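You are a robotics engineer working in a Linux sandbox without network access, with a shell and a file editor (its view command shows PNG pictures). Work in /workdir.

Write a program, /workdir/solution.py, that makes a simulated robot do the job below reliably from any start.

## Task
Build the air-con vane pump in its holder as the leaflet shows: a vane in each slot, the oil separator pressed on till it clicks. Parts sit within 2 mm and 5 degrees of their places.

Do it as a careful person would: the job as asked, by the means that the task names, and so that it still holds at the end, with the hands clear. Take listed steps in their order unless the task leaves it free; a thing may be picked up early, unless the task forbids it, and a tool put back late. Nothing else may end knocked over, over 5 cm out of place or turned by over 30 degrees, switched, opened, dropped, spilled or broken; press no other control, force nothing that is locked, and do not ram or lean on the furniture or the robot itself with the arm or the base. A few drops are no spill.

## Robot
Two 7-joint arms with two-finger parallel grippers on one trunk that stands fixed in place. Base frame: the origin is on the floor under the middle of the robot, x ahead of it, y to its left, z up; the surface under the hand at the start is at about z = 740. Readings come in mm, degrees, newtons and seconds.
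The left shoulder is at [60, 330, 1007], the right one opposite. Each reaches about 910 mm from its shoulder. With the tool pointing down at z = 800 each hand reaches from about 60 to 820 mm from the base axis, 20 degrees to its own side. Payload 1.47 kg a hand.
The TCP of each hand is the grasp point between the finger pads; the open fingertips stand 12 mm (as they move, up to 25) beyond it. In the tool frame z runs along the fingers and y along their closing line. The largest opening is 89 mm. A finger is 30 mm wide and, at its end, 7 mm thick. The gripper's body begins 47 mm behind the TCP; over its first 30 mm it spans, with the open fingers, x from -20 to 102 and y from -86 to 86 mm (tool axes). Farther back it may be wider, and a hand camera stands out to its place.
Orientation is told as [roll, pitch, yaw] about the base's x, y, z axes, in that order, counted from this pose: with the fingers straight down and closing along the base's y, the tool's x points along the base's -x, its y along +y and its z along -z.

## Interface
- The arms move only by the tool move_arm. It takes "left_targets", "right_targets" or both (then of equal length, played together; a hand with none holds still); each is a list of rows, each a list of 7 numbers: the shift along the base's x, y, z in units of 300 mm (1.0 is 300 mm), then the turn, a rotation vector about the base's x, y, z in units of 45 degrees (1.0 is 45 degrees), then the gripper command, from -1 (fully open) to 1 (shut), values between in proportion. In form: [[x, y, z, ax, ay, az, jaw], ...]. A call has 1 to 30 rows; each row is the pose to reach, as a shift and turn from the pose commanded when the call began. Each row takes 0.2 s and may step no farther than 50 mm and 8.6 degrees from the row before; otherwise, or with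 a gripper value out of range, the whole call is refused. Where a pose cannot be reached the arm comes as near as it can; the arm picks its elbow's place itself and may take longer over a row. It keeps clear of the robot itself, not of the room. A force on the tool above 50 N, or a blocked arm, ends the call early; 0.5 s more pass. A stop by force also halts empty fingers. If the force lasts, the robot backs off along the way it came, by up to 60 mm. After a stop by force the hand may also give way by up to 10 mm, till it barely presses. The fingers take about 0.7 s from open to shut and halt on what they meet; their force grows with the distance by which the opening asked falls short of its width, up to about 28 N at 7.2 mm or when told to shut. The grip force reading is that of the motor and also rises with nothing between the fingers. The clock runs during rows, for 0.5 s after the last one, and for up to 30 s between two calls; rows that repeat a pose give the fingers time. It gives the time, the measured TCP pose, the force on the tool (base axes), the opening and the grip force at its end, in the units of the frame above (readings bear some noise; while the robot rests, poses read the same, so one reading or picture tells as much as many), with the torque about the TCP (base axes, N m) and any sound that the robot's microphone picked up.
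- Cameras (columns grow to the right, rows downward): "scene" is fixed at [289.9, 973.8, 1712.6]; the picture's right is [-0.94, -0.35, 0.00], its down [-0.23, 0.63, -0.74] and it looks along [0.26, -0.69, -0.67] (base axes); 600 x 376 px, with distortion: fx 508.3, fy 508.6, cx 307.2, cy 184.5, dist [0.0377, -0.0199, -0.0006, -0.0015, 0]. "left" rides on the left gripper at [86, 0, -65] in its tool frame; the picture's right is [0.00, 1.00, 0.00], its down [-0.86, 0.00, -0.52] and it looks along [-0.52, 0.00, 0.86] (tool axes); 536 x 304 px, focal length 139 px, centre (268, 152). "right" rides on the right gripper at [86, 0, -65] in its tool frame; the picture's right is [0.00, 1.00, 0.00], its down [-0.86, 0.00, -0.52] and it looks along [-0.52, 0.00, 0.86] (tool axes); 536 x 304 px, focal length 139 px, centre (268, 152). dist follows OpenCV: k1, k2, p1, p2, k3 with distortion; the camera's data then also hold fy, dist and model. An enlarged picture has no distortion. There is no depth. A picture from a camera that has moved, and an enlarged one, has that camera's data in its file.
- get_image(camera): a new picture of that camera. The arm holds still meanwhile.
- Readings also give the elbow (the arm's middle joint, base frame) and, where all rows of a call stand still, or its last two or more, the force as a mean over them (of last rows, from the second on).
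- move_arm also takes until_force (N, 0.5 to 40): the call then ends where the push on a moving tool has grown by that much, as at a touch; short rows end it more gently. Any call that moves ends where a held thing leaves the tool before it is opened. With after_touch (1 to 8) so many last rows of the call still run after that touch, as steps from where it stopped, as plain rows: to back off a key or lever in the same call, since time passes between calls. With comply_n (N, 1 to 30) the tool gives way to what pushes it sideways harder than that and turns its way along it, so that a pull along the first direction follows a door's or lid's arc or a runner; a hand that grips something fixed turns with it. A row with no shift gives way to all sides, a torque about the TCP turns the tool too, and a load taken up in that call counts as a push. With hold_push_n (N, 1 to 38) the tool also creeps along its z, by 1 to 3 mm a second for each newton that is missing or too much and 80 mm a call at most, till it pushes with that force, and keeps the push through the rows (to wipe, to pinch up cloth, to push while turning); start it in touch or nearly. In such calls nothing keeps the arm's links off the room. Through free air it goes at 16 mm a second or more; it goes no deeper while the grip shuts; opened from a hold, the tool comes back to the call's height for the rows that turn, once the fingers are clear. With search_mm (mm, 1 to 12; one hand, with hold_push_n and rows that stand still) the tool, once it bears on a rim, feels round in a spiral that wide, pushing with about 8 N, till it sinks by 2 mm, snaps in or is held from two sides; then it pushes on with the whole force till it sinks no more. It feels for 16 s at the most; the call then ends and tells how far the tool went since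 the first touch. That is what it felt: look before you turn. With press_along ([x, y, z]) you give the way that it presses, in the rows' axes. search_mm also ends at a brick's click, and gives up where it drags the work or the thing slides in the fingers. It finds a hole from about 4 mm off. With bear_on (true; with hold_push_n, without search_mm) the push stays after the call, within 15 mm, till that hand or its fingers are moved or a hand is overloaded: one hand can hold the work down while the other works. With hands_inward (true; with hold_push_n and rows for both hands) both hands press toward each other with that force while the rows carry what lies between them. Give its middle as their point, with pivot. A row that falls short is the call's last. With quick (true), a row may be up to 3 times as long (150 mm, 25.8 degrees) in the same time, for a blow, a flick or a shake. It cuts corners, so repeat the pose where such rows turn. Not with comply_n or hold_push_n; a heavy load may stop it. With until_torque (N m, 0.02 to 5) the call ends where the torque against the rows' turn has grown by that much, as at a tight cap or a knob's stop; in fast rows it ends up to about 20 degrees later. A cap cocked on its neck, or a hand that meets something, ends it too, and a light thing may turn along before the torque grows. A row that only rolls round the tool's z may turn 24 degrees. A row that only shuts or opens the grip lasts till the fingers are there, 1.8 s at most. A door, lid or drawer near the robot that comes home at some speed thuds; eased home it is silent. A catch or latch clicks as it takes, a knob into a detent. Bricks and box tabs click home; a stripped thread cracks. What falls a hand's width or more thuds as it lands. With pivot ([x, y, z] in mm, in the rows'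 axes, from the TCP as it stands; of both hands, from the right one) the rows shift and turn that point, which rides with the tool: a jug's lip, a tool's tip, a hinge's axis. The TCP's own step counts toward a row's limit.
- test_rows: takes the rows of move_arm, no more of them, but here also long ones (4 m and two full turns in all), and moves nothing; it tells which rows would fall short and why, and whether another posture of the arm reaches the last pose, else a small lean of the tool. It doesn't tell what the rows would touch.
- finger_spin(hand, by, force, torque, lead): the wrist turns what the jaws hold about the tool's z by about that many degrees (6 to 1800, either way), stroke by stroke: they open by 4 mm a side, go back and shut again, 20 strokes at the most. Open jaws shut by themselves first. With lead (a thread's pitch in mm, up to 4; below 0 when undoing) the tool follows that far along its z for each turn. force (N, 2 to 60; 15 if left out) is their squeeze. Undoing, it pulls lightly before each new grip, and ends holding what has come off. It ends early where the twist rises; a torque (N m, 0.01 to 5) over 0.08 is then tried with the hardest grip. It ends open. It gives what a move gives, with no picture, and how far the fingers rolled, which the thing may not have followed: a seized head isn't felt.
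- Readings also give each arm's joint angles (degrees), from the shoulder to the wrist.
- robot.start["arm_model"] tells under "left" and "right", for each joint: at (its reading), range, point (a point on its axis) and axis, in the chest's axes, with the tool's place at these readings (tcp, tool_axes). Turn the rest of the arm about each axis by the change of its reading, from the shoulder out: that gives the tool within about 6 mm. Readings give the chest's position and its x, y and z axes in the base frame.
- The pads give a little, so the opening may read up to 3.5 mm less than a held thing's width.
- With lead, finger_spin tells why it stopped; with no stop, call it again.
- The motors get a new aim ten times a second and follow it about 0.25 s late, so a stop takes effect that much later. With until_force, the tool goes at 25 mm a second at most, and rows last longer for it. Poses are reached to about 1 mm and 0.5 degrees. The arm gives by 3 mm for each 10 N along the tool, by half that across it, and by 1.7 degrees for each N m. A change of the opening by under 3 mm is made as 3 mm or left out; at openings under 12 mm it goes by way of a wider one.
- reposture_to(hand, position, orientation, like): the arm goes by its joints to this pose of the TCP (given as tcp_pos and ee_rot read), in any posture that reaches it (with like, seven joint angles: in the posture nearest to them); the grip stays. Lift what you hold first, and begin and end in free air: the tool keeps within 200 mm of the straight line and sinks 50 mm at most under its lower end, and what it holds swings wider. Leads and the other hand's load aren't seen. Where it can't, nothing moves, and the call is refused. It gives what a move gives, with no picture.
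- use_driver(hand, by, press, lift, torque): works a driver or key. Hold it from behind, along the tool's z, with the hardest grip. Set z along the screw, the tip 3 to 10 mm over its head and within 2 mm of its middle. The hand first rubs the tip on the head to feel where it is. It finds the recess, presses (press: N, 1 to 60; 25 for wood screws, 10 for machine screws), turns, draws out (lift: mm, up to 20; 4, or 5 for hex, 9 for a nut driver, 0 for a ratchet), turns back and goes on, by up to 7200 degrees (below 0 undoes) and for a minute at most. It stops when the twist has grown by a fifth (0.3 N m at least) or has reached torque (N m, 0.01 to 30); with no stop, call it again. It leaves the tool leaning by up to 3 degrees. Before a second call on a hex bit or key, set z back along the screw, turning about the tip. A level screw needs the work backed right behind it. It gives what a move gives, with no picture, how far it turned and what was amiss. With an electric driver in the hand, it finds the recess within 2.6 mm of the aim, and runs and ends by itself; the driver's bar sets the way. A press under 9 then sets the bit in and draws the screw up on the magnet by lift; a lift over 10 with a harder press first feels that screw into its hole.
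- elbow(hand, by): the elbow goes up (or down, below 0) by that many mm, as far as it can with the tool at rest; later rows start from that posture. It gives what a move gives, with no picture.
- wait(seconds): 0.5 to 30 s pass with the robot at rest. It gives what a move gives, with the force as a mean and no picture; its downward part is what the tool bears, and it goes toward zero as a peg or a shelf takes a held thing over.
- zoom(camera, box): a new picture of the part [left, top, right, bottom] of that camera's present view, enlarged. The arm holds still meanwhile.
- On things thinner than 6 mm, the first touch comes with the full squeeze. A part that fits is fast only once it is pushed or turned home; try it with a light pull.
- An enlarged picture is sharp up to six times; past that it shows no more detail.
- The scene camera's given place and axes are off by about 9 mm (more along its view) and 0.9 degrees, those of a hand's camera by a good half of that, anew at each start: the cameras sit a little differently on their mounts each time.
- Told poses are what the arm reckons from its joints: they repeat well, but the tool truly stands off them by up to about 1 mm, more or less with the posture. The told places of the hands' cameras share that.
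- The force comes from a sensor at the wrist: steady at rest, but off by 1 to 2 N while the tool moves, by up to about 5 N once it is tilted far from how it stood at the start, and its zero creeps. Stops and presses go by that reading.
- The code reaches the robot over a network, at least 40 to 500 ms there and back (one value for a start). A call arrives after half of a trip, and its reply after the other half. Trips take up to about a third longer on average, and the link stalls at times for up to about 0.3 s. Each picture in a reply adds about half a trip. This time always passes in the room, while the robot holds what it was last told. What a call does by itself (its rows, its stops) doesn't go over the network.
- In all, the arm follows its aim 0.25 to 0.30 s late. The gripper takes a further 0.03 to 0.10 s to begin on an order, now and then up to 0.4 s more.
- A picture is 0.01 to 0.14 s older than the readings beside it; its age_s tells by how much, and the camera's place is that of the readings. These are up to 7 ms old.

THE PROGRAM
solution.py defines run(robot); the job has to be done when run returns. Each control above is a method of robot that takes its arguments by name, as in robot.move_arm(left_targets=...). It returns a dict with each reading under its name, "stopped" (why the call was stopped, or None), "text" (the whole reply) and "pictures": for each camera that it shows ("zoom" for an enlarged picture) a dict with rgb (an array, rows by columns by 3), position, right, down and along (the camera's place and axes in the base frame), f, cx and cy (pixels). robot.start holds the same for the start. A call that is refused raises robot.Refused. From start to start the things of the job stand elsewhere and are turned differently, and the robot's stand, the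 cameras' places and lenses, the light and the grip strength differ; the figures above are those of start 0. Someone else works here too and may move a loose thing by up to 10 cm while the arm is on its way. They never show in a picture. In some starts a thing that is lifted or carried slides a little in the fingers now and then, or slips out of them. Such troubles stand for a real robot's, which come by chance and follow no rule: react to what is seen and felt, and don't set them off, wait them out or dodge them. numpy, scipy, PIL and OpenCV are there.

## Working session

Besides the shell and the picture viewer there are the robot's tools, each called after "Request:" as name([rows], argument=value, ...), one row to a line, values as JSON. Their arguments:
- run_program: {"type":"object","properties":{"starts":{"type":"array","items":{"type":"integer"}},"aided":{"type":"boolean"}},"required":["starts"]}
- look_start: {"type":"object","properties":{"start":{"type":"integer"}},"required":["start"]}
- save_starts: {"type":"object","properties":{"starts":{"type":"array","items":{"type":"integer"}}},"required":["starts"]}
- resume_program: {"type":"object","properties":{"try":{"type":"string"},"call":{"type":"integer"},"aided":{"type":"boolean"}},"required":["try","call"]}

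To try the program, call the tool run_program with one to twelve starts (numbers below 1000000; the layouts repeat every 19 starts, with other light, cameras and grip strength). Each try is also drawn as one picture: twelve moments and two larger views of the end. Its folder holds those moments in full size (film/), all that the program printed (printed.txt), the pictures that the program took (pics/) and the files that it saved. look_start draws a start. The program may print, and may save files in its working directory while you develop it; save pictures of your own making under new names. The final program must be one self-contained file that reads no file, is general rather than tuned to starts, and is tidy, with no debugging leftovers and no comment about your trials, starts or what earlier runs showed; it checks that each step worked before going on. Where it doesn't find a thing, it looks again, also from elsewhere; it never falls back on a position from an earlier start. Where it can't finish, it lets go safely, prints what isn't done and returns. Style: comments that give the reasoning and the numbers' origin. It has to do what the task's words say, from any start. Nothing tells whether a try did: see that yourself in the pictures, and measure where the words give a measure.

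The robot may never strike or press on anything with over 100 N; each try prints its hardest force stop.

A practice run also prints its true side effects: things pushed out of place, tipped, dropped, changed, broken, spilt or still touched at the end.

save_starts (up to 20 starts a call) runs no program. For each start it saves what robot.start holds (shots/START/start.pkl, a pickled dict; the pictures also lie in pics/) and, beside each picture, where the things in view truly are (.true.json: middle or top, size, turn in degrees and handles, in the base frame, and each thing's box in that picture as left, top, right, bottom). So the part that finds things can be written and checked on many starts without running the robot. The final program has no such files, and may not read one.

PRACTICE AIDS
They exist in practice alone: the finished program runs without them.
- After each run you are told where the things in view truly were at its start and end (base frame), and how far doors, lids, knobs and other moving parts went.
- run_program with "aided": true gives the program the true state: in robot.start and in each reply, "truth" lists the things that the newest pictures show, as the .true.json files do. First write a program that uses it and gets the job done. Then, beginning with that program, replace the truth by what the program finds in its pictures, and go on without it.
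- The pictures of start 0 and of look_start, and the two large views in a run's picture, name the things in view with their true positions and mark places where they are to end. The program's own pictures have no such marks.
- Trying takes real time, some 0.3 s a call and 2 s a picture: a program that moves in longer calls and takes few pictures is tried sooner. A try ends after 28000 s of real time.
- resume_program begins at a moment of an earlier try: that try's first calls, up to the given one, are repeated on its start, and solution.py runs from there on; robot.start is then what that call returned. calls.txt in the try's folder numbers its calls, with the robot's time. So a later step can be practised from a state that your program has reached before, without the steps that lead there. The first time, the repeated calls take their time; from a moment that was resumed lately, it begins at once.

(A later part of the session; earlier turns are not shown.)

```bash
cd /workdir && ls && wc -l src/*.py && cat src/a_geometry.py src/b_vision.py
```

```text
__pycache__
dev
pics
runs
shots
solution.py
src
src_v1
src_v2
src_v3
src_v4
src_v5
start0
   363 src/a_geometry.py
   273 src/b_vision.py
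   266 src/c_arm.py
   183 src/d_find.py
   312 src/e_plan.py
   348 src/f_bench.py
   528 src/g_job.py
  2273 total
"""Builds the air-con vane pump in its holder, in the order of the leaflet:
two dowel pins, cylinder, rotor, five vanes, rear plate, oil separator.

Every part goes through the same cycle: find it, measure its pose by fitting the edges of its
model to enlarged pictures of a hand camera, choose a hand and a grasp that suit both its present
and its final place, measure it again in the fingers, feel it home, and look whether it sits.

Lengths are in mm, angles in degrees, forces in N. A pose is a 4 x 4 matrix. The sizes of the
parts, the board and the gripper were measured in rectified pictures of the hand cameras.
"""
import itertools
import re

import cv2
import numpy as np
from scipy import ndimage
from scipy.spatial.transform import Rotation

UP = np.array([0.0, 0.0, 1.0])


class Trouble(Exception):
    """A step didn't work; the caller may try it another way."""


class Lost(Trouble):
    """The part isn't where it was thought to be."""


# ------------------------------------------------------------------------------------------------
# Poses
# ------------------------------------------------------------------------------------------------

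def rot(vector):
    """Rotation matrix of a rotation vector."""
    return cv2.Rodrigues(np.radians(np.asarray(vector, float)))[0]


def rot_vector(matrix):
    return np.degrees(Rotation.from_matrix(matrix[:3, :3]).as_rotvec())


def pose(place=(0, 0, 0), axes=None):
    result = np.eye(4)
    result[:3, 3] = place
    if axes is not None:
        result[:3, :3] = axes
    return result


def spun(angle):
    """Pose that is only turned about z."""
    return pose(axes=rot([0, 0, angle]))


def inverse(frame):
    return pose(-frame[:3, :3].T @ frame[:3, 3], frame[:3, :3].T)


def apply(frame, points):
    return np.asarray(points, float) @ frame[:3, :3].T + frame[:3, 3]


def shifted(frame, shift):
    return pose(frame[:3, 3] + shift, frame[:3, :3])


def raised(frame, height):
    return shifted(frame, height * UP)


def nudged(frame, change, about=(0, 0, 0)):
    """The frame shifted by change[:3] and turned by change[3:] about one of its own points."""
    pivot, axes = apply(frame, about), rot(change[3:6]) @ frame[:3, :3]
    return pose(pivot + change[:3] - axes @ about, axes)


def difference(goal, start):
    """The shift and the rotation vector that lead from one pose to another."""
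    return np.r_[goal[:3, 3] - start[:3, 3], rot_vector(goal @ inverse(start))]


def length(vector):
    return float(np.linalg.norm(vector))


def unit(vectors):
    vectors = np.asarray(vectors, float)
    return vectors / np.maximum(np.linalg.norm(vectors, axis=-1, keepdims=True), 1e-9)


def heading(angle):
    return np.array([np.cos(np.radians(angle)), np.sin(np.radians(angle)), 0.0])


def bearing(vector):
    return float(np.degrees(np.arctan2(vector[1], vector[0])))


def angle_between(first, second):
    return float(np.degrees(np.arccos(np.clip(unit(first) @ unit(second), -1, 1))))


def swing(first, second):
    """Rotation vector of the shortest turn from one direction to another."""
    return unit(np.cross(first, second)) * angle_between(first, second)


def wrapped(angle, period=360.0):
    return (angle + period / 2) % period - period / 2


# ------------------------------------------------------------------------------------------------
# Models: solids (for what hides or touches what) and edges (for fitting to pictures)
# ------------------------------------------------------------------------------------------------

class Round:
    """Upright round or oval cylinder."""

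    def __init__(self, radius, bottom, top, at=(0, 0), radius_y=None):
        self.radius, self.bottom, self.top, self.at = radius, bottom, top, np.array(at, float)
        self.radius_y = radius_y or radius

    def distance(self, points):
        x, y = points[..., 0] - self.at[0], points[..., 1] - self.at[1]
        across = np.hypot(x, y * (self.radius / self.radius_y)) - self.radius
        along = np.maximum(self.bottom - points[..., 2], points[..., 2] - self.top)
        return np.where((across > 0) & (along > 0), np.hypot(across, along), np.maximum(across, along))

    def edges(self, step):
        return np.vstack([circle(self.radius, z, self.at, self.radius_y, step) for z in (self.bottom, self.top)])


class Box:
    def __init__(self, x, y, z, frame=None):
        self.low, self.high = np.sort(np.array([x, y, z], float), axis=1).T
        self.frame = np.eye(4) if frame is None else frame

    def distance(self, points):
        local = apply(inverse(self.frame), points)
        out = np.maximum(self.low - local, local - self.high)
        return np.linalg.norm(np.maximum(out, 0), axis=-1) + np.minimum(out.max(axis=-1), 0)

    def corners(self):
        return apply(self.frame, list(itertools.product(*zip(self.low, self.high))))

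    def edges(self, step):
        corners = self.corners()
        return np.vstack([segment(corners[i], corners[i | bit], step)
                          for i in range(8) for bit in (1, 2, 4) if not i & bit])


def circle(radius, z, at=(0, 0), radius_y=None, step=1.6):
    """Samples of a level edge: rows of a point and the edge's direction there."""
    radius_y = radius_y or radius
    t = np.linspace(0, 2 * np.pi, max(20, int(2 * np.pi * radius / step)), endpoint=False)
    points = np.c_[at[0] + radius * np.cos(t), at[1] + radius_y * np.sin(t), np.full(len(t), z)]
    return np.c_[points, unit(np.c_[-radius * np.sin(t), radius_y * np.cos(t), 0 * t])]


def segment(start, end, step=1.2):
    start, end = np.array(start, float), np.array(end, float)
    count = max(3, int(length(end - start) / step))
    points = start + np.outer((np.arange(count) + 0.5) / count, end - start)
    return np.c_[points, np.tile(unit(end - start), (count, 1))]


def moved_edges(frame, edges):
    return np.c_[apply(frame, edges[:, :3]), edges[:, 3:] @ frame[:3, :3].T]


class Shape:
    """A rigid thing. `marks` are the edges that tell its turn about z, which repeats every
    `period` degrees; the outline of each of the `walls` depends on where it is seen from."""

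    def __init__(self, solids, hollows=(), edges=(), marks=(), walls=(), period=None):
        self.solids, self.hollows, self.walls, self.period = solids, hollows, walls, period
        self.plain = np.vstack([np.empty((0, 6)), *edges])
        self.marks = np.vstack([np.empty((0, 6)), *marks])
        self.points = np.vstack([self.plain, self.marks])[:, :3]
        self.hull = np.vstack([solid.edges(200)[:, :3] if isinstance(solid, Round) else solid.corners() for solid in solids])
        self.middle = (self.points.min(axis=0) + self.points.max(axis=0)) / 2
        self.size = float(np.linalg.norm(self.points - self.middle, axis=1).max())

    def distance(self, points):
        result = np.min([solid.distance(points) for solid in self.solids], axis=0)
        for hollow in self.hollows:
            result = np.maximum(result, -hollow.distance(points))
        return result

    def edges(self, eye, kind="all"):
        if kind == "marks":
            return self.marks
        rows = [self.plain, self.marks] if kind == "all" else [self.plain]
        for wall in self.walls:
            to_eye = eye[:2] - wall.at
            if length(to_eye) > 2 * wall.radius:
                aside = np.degrees(np.arccos(wall.radius / length(to_eye)))
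                for sign in (-1, 1):
                    foot = np.r_[wall.at, 0] + wall.radius * heading(bearing(to_eye) + sign * aside)
                    rows.append(segment(foot + (wall.bottom + 1) * UP, foot + (wall.top - 1) * UP))
        return np.vstack(rows)


# The pump's frame lies in the middle of the front head's top face. Its x runs through the two
# pin holes, away from the robot. Each part's own frame lies in the middle of its underside.
BOARD_Z, TABLE_Z = -46.0, -58.0
BOARD_X, BOARD_Y = (-120.0, 180.0), (-275.0, 275.0)
PIN_HOLES = [(38.0, 0.0), (-38.0, 0.0)]
PIN_CUPS = [(-15.0, 115.0), (-70.0, 115.0)]
VANE_BLOCKS = [(-50.0, -100.0 - 38.0 * k) for k in range(5)]
SPARE_STAND = (105.0, 150.0)
SLOT_ANGLES = [72.0 * k for k in range(5)]


def countersunk(radius, z, at=(0, 0), chamfer=0.9):
    return np.vstack([circle(radius + chamfer, z, at), circle(radius, z - chamfer, at)])


def rotor_marks():
    """Each of the five slots is 4.5 wide, 5.7 at its chamfered mouth."""
    rows = []
    for angle, side in itertools.product(SLOT_ANGLES, (-1, 1)):
        slot = [segment([9.5, side * 2.85, 76], [24.5, side * 2.85, 76]),
                segment([9.5, side * 2.25, 75.4], [24.5, side * 2.25, 75.4]),
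                segment([9.5, side * 2.25, 40], [24.5, side * 2.25, 40]),
                segment([24.9, side * 2.25, 41], [24.9, side * 2.25, 75], 3)]
        rows.append(moved_edges(spun(angle), np.vstack(slot)))
    return rows


HEAD = Shape(
    [Round(46, -16, 0), Round(35, BOARD_Z, -16)],
    [Round(7.2, -50, 5)] + [Round(3.2, -9, 5, at) for at in PIN_HOLES],
    edges=[circle(46, -0.4), countersunk(7.2, 0)],
    marks=[countersunk(3.2, 0, at) for at in PIN_HOLES], period=180)
PIN = Shape(
    [Round(3, 0, 54)],
    edges=[circle(2.3, 54), circle(3, 53.2), circle(3, 0.8), circle(2.3, 0)], walls=[Round(3, 0, 54)])
CYLINDER = Shape(
    [Round(46, 0, 36)],
    [Round(25.6, -5, 41, radius_y=30.3)] + [Round(3.2, -5, 41, at) for at in PIN_HOLES],
    edges=[circle(45.7, 35.9), circle(46, 0.4, step=3)],
    marks=[circle(26.0, 36, radius_y=30.7)] + [countersunk(3.2, 36, at, 0.7) for at in PIN_HOLES],
    walls=[Round(46, 0, 36)], period=180)
ROTOR = Shape(
    [Round(7, 0, 94), Round(25, 40, 76)],
    [Box((9.4, 30), (-2.3, 2.3), (35, 80), spun(angle)) for angle in SLOT_ANGLES],
    edges=[circle(25, 76, step=1.2), circle(25, 40, step=2), circle(5.8, 94), circle(7, 92.8), circle(7, 1.2),
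           circle(5.8, 0)],
    marks=rotor_marks(), walls=[Round(7, 0, 40), Round(25, 40, 76), Round(7, 76, 94)], period=72)
VANE_BOX = Box((-7.5, 7.5), (-2, 2), (0, 35.5))
VANE = Shape([VANE_BOX], edges=[Box((-7.35, 7.35), (-1.9, 1.9), (0.2, 35.3)).edges(0.9)])
PLATE = Shape(
    [Round(46, 0, 12), Round(16, 12, 26)],
    [Round(7.2, -5, 31)] + [Round(3.2, -5, 31, at) for at in PIN_HOLES],
    edges=[circle(45.8, 11.8), circle(46, 0.4, step=3), circle(15.8, 25.9), circle(16, 12), circle(7.1, 26)],
    marks=[circle(3.0, 12, at) for at in PIN_HOLES], walls=[Round(46, 0, 12), Round(16, 12, 26)], period=180)
SEPARATOR = Shape(
    [Round(20, 0, 25), Round(17, 25, 28), Round(5, 28, 36)],
    [Round(16.2, -5, 14), Round(3, 30, 41)],
    edges=[circle(20, 0.3), circle(16.5, 0), circle(20, 25), circle(17, 28), circle(4.9, 35.9), circle(3, 36)],
    walls=[Round(20, 0, 25), Round(5, 28, 36)])
CUP = Shape([Round(11.5, 0, 16)], [Round(3.5, 0, 21)], edges=[circle(11.5, 16, step=1)])
BLOCK_BOX = Box((-13.1, 13.1), (-7.1, 7.1), (0, 10))
BLOCK = Shape([BLOCK_BOX], [Box((-8, 8), (-2.5, 2.5), (0, 15))], edges=[BLOCK_BOX.edges(1.2)])
ROW_BOXES = [Box((-13.1, 13.1), (-7.1, 7.1), (0, 10), pose([*spot, BOARD_Z]) @ spun(90)) for spot in VANE_BLOCKS]
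ROW = Shape(ROW_BOXES, edges=[box.edges(2) for box in ROW_BOXES])
STAND = Shape([Round(15.5, 0, 40)], [Round(7.4, 0, 45)], edges=[circle(15.5, 40), circle(15.5, 0)])
BOARD_BOX = Box(BOARD_X, BOARD_Y, (TABLE_Z, BOARD_Z))
BOARD = Shape([BOARD_BOX], edges=[BOARD_BOX.edges(6)])
# The leaflet leans back from just behind the board.
LEAFLET_BOX = Box((0, 60), (-225, 225), (0, 340), pose([192, 0, TABLE_Z], rot([0, 37, 0])))
LEAFLET = Shape([LEAFLET_BOX], edges=[LEAFLET_BOX.edges(15)])
# A partition stands along the table's right edge and goes on past the robot's shoulder.
PARTITION_BOX = Box((-1000, 500), (-600, -570), (TABLE_Z, 700))
PARTITION = Shape([PARTITION_BOX], edges=[PARTITION_BOX.edges(300)])
# The part of the table where loose things can lie.
TABLE_BOX = Box((-385, 420), (-500, 560), (TABLE_Z - 60, TABLE_Z))
TABLE = Shape([TABLE_BOX], edges=[TABLE_BOX.edges(200)])


class Thing:
    def __init__(self, name, shape, frame=None):
        self.name, self.shape, self.pose = name, shape, frame

    def middle(self):
        return apply(self.pose, self.shape.middle)

    def points(self):
        return apply(self.pose, self.shape.points)

    def distance(self, points):
        return self.shape.distance(apply(inverse(self.pose), points))


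def turned_like(shape, frame, model):
    """Of the poses that the shape can't tell from this one, the nearest to the model."""
    period = 180 if shape is VANE else shape.period or 0.01
    return frame @ spun(period * round(bearing(frame[:3, :3].T @ model[:3, 0]) / period))


def end_for_end(shape, frame):
    """A pin or vane is the same at both ends."""
    return frame @ pose(2 * shape.middle[2] * UP, rot([0, 180, 0]))


def first_hits(things, starts, direction):
    """Where rays from these points meet the first thing. Each step is as long as the free room."""
    points = np.array(starts, float)
    for _ in range(70):
        room = np.min([thing.distance(points) for thing in things], axis=0)
        points += direction * np.where(room > 0.01, np.maximum(room, 1.5), room)[..., None]
    return points


def move_all(things, frame):
    """Moves the things as one body, till the first one has this pose."""
    move = frame @ inverse(things[0].pose)
    for thing in things:
        thing.pose = move @ thing.pose


# The gripper, in the tool frame.
WIDEST = 88.8


def fingertip(gap):
    """How far the fingertips stand beyond the TCP. They ride on links of 55 mm, which point
    straight ahead at an opening of 18 mm (found by touching the table)."""
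    return 25.2 - 55 + np.sqrt(55 ** 2 - ((gap - 18) / 2) ** 2)


def gripper_boxes(gap):
    tip, boxes = fingertip(gap), []
    for side in (-1, 1):
        for half_width, outer, back, front in ((15, 7, 40, 0), (8, 14, 40, 7), (15, 22, 56, 38),
                                               (9, 32, 70, 50), (9, 44, 100, 57)):
            boxes.append(Box((-half_width, half_width), (side * gap / 2, side * (gap / 2 + outer)),
                             (tip - back, tip - front)))
    body = Box((-34, 34), (-55, 55), (-160, -46))
    back_box = Box((-64, -34), (-25, 25), (-128, -78))
    wrist = Box((-48, 48), (-48, 48), (-290, -160))
    camera = Box((34, 115), (-22, 22), (-125, -54))
    return boxes + [body, back_box, wrist, camera]


def gripper(tool, gap):
    boxes = gripper_boxes(gap)
    outline = [np.c_[box.corners(), np.zeros((8, 3))] for box in boxes]
    outline += [boxes[0].edges(5), boxes[5].edges(5)]
    return Thing("gripper", Shape(boxes, edges=outline), tool)


def clearance(mover, things, enough=30.0):
    """Least distance between one thing and some others; from `enough` on it isn't told exactly."""
< truncated lines 380-382 >
...s:
        hull = apply(thing.pose, thing.shape.hull)
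        if (hull.min(axis=0) < high).all() and (hull.max(axis=0) > low).all():
            least = min(least, thing.distance(own).min(), mover.distance(thing.points()[::2]).min())
    return least


# ------------------------------------------------------------------------------------------------
# Measuring poses in pictures
# ------------------------------------------------------------------------------------------------

# A hand camera's nominal place on the tool; its true place is measured at the start.
NOMINAL_MOUNT = pose([86.3, 0, -64.6], rot([0, -31.15, 0]) @ rot([0, 0, 90]))
PICTURE, FOCAL = np.array([536.0, 304.0]), 138.8
# Nothing but the camera's own housing is nearer to it than this.
OWN_HOUSING = 45.0
# Where something may stand in a line of sight: counted from the thing seen, and from the camera,
# whose own fingers reach out to 140 mm.
NEAR_THING, NEAR_CAMERA = np.cumsum(np.minimum(0.9 * 1.13 ** np.arange(52), 3.0)), np.arange(70, 140, 4.0)

# ln(R/G) and ln(G/B) of the things in view, counted from grey; shade hardly changes them.
GREY, BRASS, WOOD, RED = range(4)
COLOURS = np.array([[0.0, 0.0], [0.15, 0.53], [0.13, 0.245], [0.555, 0.145]], np.float32)


def tints(rgb):
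    tone = np.log(cv2.GaussianBlur(rgb.astype(np.float32), (0, 0), 0.8) + 8)
    return tone[..., :2] - tone[..., 1:]


class View:
    """A picture of a hand camera, with the tool's pose and opening at that moment."""

    def __init__(self, picture, arm):
        self.rgb, self.f = picture["rgb"], picture["f"]
        self.centre = np.array([picture["cx"], picture["cy"]]) - 0.5
        self.arm, self.gap = arm, arm.gap
        # The camera's axes are told more finely than the tool's angles.
        axes = Rotation.from_matrix(np.c_[picture["right"], picture["down"], picture["along"]])
        self.tool = pose(arm.tool[:3, 3], axes.as_matrix() @ NOMINAL_MOUNT[:3, :3].T)
        # On a log scale an edge is as strong in the shade as in the light.
        self.tone = np.log(cv2.GaussianBlur(self.rgb.astype(np.float32), (0, 0), 0.7) + 25)
        self.slopes = [cv2.Sobel(self.tone, cv2.CV_32F, *order) / 8 for order in ((1, 0), (0, 1))]
        self.grain = max(float(np.median(np.linalg.norm(self.slopes[0], axis=2))), 0.006)
        self.edge_maps = {}

    def camera(self):
        return self.tool @ self.arm.mount

    def pixels(self, seen):
        """Columns and rows of points that are given in the camera's frame."""
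        return self.centre + self.f * seen[..., :2] / np.maximum(seen[..., 2:], 1.0)

    def project(self, points):
        return self.pixels(apply(inverse(self.camera()), points))

    def on_level(self, pixels, height):
        """Where the rays through these pixels meet a level plane."""
        camera, slopes = self.camera(), (np.asarray(pixels, float) - self.centre) / self.f
        rays = np.concatenate([slopes, np.ones_like(slopes[..., :1])], axis=-1) @ camera[:3, :3].T
        return camera[:3, 3] + rays * (height - camera[2, 3]) / np.minimum(rays[..., 2:], -0.05)

    def outline(self, things, above=0.0):
        """Mask of the pixels that these things cover with what they have above that height."""
        mask = np.zeros(self.rgb.shape[:2], np.uint8)
        for thing in things:
            for solid in thing.shape.solids:
                points = apply(thing.pose, solid.edges(3)[:, :3])
                seen = apply(inverse(self.camera()), np.maximum(points, [-np.inf, -np.inf, above]))
                pixels = self.pixels(seen[seen[:, 2] > OWN_HOUSING])
                if len(pixels) and points[:, 2].max() > above:
                    cv2.fillConvexPoly(mask, cv2.convexHull(np.round(pixels).astype(np.int32)), 1)
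        return mask > 0

    def colours(self):
        """For each pixel the nearest of the COLOURS."""
        tint = tints(self.rgb) - self.arm.cast
        return np.linalg.norm(tint[:, :, None] - COLOURS, axis=3).argmin(axis=2)

    def specks(self, size):
        """Mask of the pixels that differ by over 14 % from most others in a square of that size.
        It shows a pin, which mirrors the board's red, and a vane that is seen end on."""
        ground = np.log(cv2.medianBlur(self.rgb, size) + 25.0)
        return np.abs(self.tone - ground).max(axis=2) > 0.14

    def inside(self, pixels, border=4):
        return ((pixels > border) & (pixels < PICTURE - 1 - border)).all(axis=-1)

    def edge_map(self, tolerance):
        """For eight directions: whether an edge of that direction lies near each pixel."""
        if tolerance not in self.edge_maps:
            across = [heading(22.5 * k) for k in range(8)]
            slope = np.array([np.linalg.norm(self.slopes[0] * n[0] + self.slopes[1] * n[1], axis=2)
                              for n in across], np.float32)
            strength = slope ** 2 / (slope ** 2 + (5 * self.grain) ** 2) * (slope / (slope.max(axis=0) + 1e-6)) ** 6
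            self.edge_maps[tolerance] = ndimage.gaussian_filter(
                ndimage.maximum_filter(strength, (1, tolerance, tolerance)), (0, tolerance / 3, tolerance / 3))
        return self.edge_maps[tolerance]

    def edge_strength(self, pixels, normals):
        """From 0 to 1: the steepest slope along each normal, within 2 pixels."""
        line = (pixels[:, None] + np.arange(-2, 2.1, 0.5)[:, None] * normals[:, None]).astype(np.float32)
        slope = sum(cv2.remap(self.slopes[k], line[..., 0], line[..., 1], cv2.INTER_LINEAR) * normals[:, None, k, None]
                    for k in (0, 1))
        slope = np.linalg.norm(slope, axis=2).max(axis=1)
        return slope ** 2 / (slope ** 2 + (4 * self.grain) ** 2)

    def nearest_edges(self, pixels, normals, reach):
        """Looks along each normal for the picture's edge: how far off it is, and how clear."""
        steps = np.arange(-reach - 2, reach + 2.01, 0.5)
        line = pixels[:, None] + steps[None, :, None] * normals[:, None]
        along = normals[:, None, ::-1] * [1, -1]
        profile = 0
        for aside in (-1.5, 0, 1.5):
            where = (line + aside * along).astype(np.float32)
            profile = profile + cv2.remap(self.tone, where[..., 0], where[..., 1], cv2.INTER_LINEAR,
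                                          borderMode=cv2.BORDER_REPLICATE)
        slope = np.linalg.norm(ndimage.gaussian_filter1d(profile, 1.2, axis=1, order=1), axis=2) * 2 / 3
        clear = slope ** 2 / (slope ** 2 + (4 * self.grain) ** 2)
        peak = np.zeros(slope.shape, bool)
        peak[:, 3:-3] = (slope[:, 3:-3] >= slope[:, 2:-4]) & (slope[:, 3:-3] > slope[:, 4:-2])
        merit = peak * clear * slope ** 0.3 * np.exp(-0.5 * (steps / reach) ** 2)
        row, best = np.arange(len(pixels)), np.clip(merit.argmax(axis=1), 1, len(steps) - 2)
        before, at, after = (slope[row, best + k] for k in (-1, 0, 1))
        offset = steps[best] + np.clip(0.25 * (before - after) / np.minimum(before - 2 * at + after, -1e-9), -0.5, 0.5)
        return offset, peak[row, best] * clear[row, best]


def between_fingers(views):
    """The point midway between the open fingers, in the camera's frame. Their outer edges stand dark
    52 mm to either side and 15 mm toward the camera. Over several views the background evens out."""
    ticks, edges = np.arange(-5, 5, 0.05), []
    for side in (-1, 1):
        points, profile = [[[15, side * 52 + tick, z] for tick in ticks] for z in range(-4, 9)], 0
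        for view in views:
            where = view.project(apply(view.tool, points)).astype(np.float32)
            profile = profile + cv2.remap(view.tone, where[..., 0], where[..., 1], cv2.INTER_LINEAR).mean(axis=(0, 2))
        edges.append(ticks[np.argmax(side * ndimage.gaussian_filter1d(profile, 4, order=1))])
    return apply(inverse(views[0].arm.mount), [15, np.mean(edges), 2])


def hidden(eye, points, things):
    """Which of the points can't be seen from the eye: each ray is walked through the solids."""
    result = np.zeros(len(points), bool)
    if not len(points):
        return result
    far = np.linalg.norm(eye - points, axis=1)[:, None]
    steps = np.c_[np.tile(NEAR_THING, (len(points), 1)), np.maximum(far - NEAR_CAMERA, NEAR_THING[-1])]
    rays = points[:, None] + unit(eye - points)[:, None] * steps[..., None]
    rays[steps > far - OWN_HOUSING] = 1e4
    for thing in things:
        near = (np.linalg.norm(rays - thing.middle(), axis=2) < thing.shape.size + 2) & ~result[:, None]
        if near.any():
            result[np.nonzero(near)[0][thing.distance(rays[near]) < -0.3]] = True
    return result


def visible_edges(view, thing, others=(), kind="all", most=700):
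    """The thing's edges, in its own frame, that the view should show."""
    eye = view.camera()[:3, 3]
    edges = thing.shape.edges(apply(inverse(thing.pose), eye), kind)
    edges = edges[::1 + len(edges) // most]
    edges = edges[view.inside(view.project(apply(thing.pose, edges[:, :3])))]
    blockers = [thing, gripper(view.tool, view.gap), *(other for other in others if other is not thing)]
    return edges[~hidden(eye, apply(thing.pose, edges[:, :3]), blockers)]


def edge_normals(view, seen_from, edges):
    pixels = view.pixels(apply(seen_from, edges[:, :3]))
    along = unit(view.pixels(apply(seen_from, edges[:, :3] + 0.1 * edges[:, 3:])) - pixels)
    return pixels, along[:, ::-1] * [1, -1]


def edge_score(view, frame, edges, shifts, tolerance):
    """For each shift of the frame: the sum of the picture's edge strength along these edges."""
    if not len(edges):
        return np.zeros(len(shifts))
    normals = edge_normals(view, inverse(view.camera()) @ frame, edges)[1]
    direction = np.round(np.degrees(np.arctan2(normals[:, 1], normals[:, 0])) / 22.5).astype(int) % 8
    pixels = view.project(apply(frame, edges[:, :3])[None] + shifts[:, None])
    column, row = np.moveaxis(np.clip(np.round(pixels), 0, PICTURE - 1).astype(int), -1, 0)
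    return (view.edge_map(tolerance)[direction, row, column] * view.inside(pixels)).sum(axis=1)


def scan(views, shape, frames, span, others=(), kind="plain", step=1.5, plane=((1, 0, 0), (0, 1, 0))):
    """Slides each frame over a square, level unless another plane is given. Gives (score, best
    place) for each, best first."""
    ticks = np.arange(-(span // step), span // step + 1) * step
    shifts = np.array(list(itertools.product(ticks, ticks))) @ np.array(plane, float)
    found = []
    for frame in frames:
        total, count = np.zeros(len(shifts)), 0
        for view in views:
            edges = visible_edges(view, Thing("", shape, frame), others, kind, most=300)
            scale = view.f / length(apply(frame, shape.middle) - view.camera()[:3, 3])
            total += edge_score(view, frame, edges, shifts, 1 + 2 * max(1, int(round(0.6 * step * scale))))
            count += len(edges)
        found.append((total.max() / (count + 10), shifted(frame, shifts[total.argmax()])))
    return sorted(found, key=lambda entry: -entry[0])


def best_turn(views, shape, frame, others=()):
    """The frame, turned about its z till the shape's marks lie on edges."""
    if not shape.period:
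        return frame
    turns = [frame @ spun(angle) for angle in np.arange(0, shape.period, 2.5)]
    return scan(views, shape, turns, 0, others, "marks", step=1.0)[0][1]


def fit_edges(terms, sigma, reaches):
    """Least squares on the distances between model edges and picture edges.

    Each term is (view, edges, function from the unknowns to the model's pose in the camera's
    frame). The unknowns start at 0 and are expected within sigma. The search for edges narrows
    by `reaches` (pixels). Gives the unknowns and the share of the edges that the pictures confirm."""
    sigma = np.array(sigma, float)
    x, free = np.zeros(len(sigma)), np.nonzero(sigma)[0]
    terms = [term for term in terms if len(term[1]) > 5]
    if not terms:
        return x, 0.0
    for reach in reaches:
        found = []
        for view, edges, place in terms:
            pixels, normals = edge_normals(view, place(x), edges)
            offset, clear = view.nearest_edges(pixels, normals, reach)
            found.append((pixels + offset[:, None] * normals, normals, clear * view.inside(pixels)))
        clear = np.concatenate([entry[2] for entry in found])

        def misses(values):
            return np.concatenate([((view.pixels(apply(place(values), edges[:, :3])) - goal) * normals).sum(axis=1)
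                                   for (view, edges, place), (goal, normals, _) in zip(terms, found)])

        miss = misses(x)
        slopes = np.zeros((len(miss), len(free)))
        for column, index in enumerate(free):
            slopes[:, column] = (misses(x + 0.01 * np.eye(len(x))[index]) - miss) / 0.01
        for _ in range(4):
            # Neighbouring samples err alike, so each counts only in part against the expectation.
            weight = 0.3 * clear / (1 + (miss / (0.4 * reach)) ** 2) ** 2
            step = -np.linalg.solve(slopes.T @ (slopes * weight[:, None]) + np.diag(sigma[free] ** -2),
                                    slopes.T @ (weight * miss) + x[free] / sigma[free] ** 2)
            x[free] += step
            miss = miss + slopes @ step
    return x, float(np.mean(clear * (np.abs(miss) < 1.0)))


def refine(views, things, sigma, others=(), reaches=(6, 4, 3, 2, 1.5, 1.5), axes=None, pivot=None):
    """Moves the things, as one body, onto their edges. sigma holds three shifts and three turns,
    along `axes` (the base's unless given) and about the pivot (the first thing's middle unless
    given). Gives the first thing's new pose and the confirmed share."""
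    first, axes = things[0], np.eye(3) if axes is None else axes

    def moved(x):
        return nudged(first.pose, np.r_[axes @ x[:3], axes @ x[3:]], first.shape.middle if pivot is None else pivot)

    terms = []
    for view, thing in itertools.product(views, things):
        edges = visible_edges(view, thing, {*others, *things})
        edges = moved_edges(inverse(first.pose) @ thing.pose, edges)
        terms.append((view, edges, lambda x, to_camera=inverse(view.camera()): to_camera @ moved(x)))
    x, share = fit_edges(terms, sigma, reaches)
    return moved(x), share


def confirmed(view, frame, edges, reach=2):
    """The share of these edges that the picture shows within `reach` pixels of where they should be."""
    if not len(edges):
        return 0.0
    pixels, normals = edge_normals(view, inverse(view.camera()) @ frame, edges)
    offset, clear = view.nearest_edges(pixels, normals, reach)
    return float(np.mean(clear * (np.abs(offset) < reach)))


def agreement(views, thing, others):
    """How well the views bear out the thing's pose, from 0 to 1. A bright face blooms by about
    2 pixels, so edges that are only near count by half."""
    return np.mean([confirmed(view, thing.pose, visible_edges(view, thing, others), reach)
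                    for view in views for reach in (1, 3)])
```

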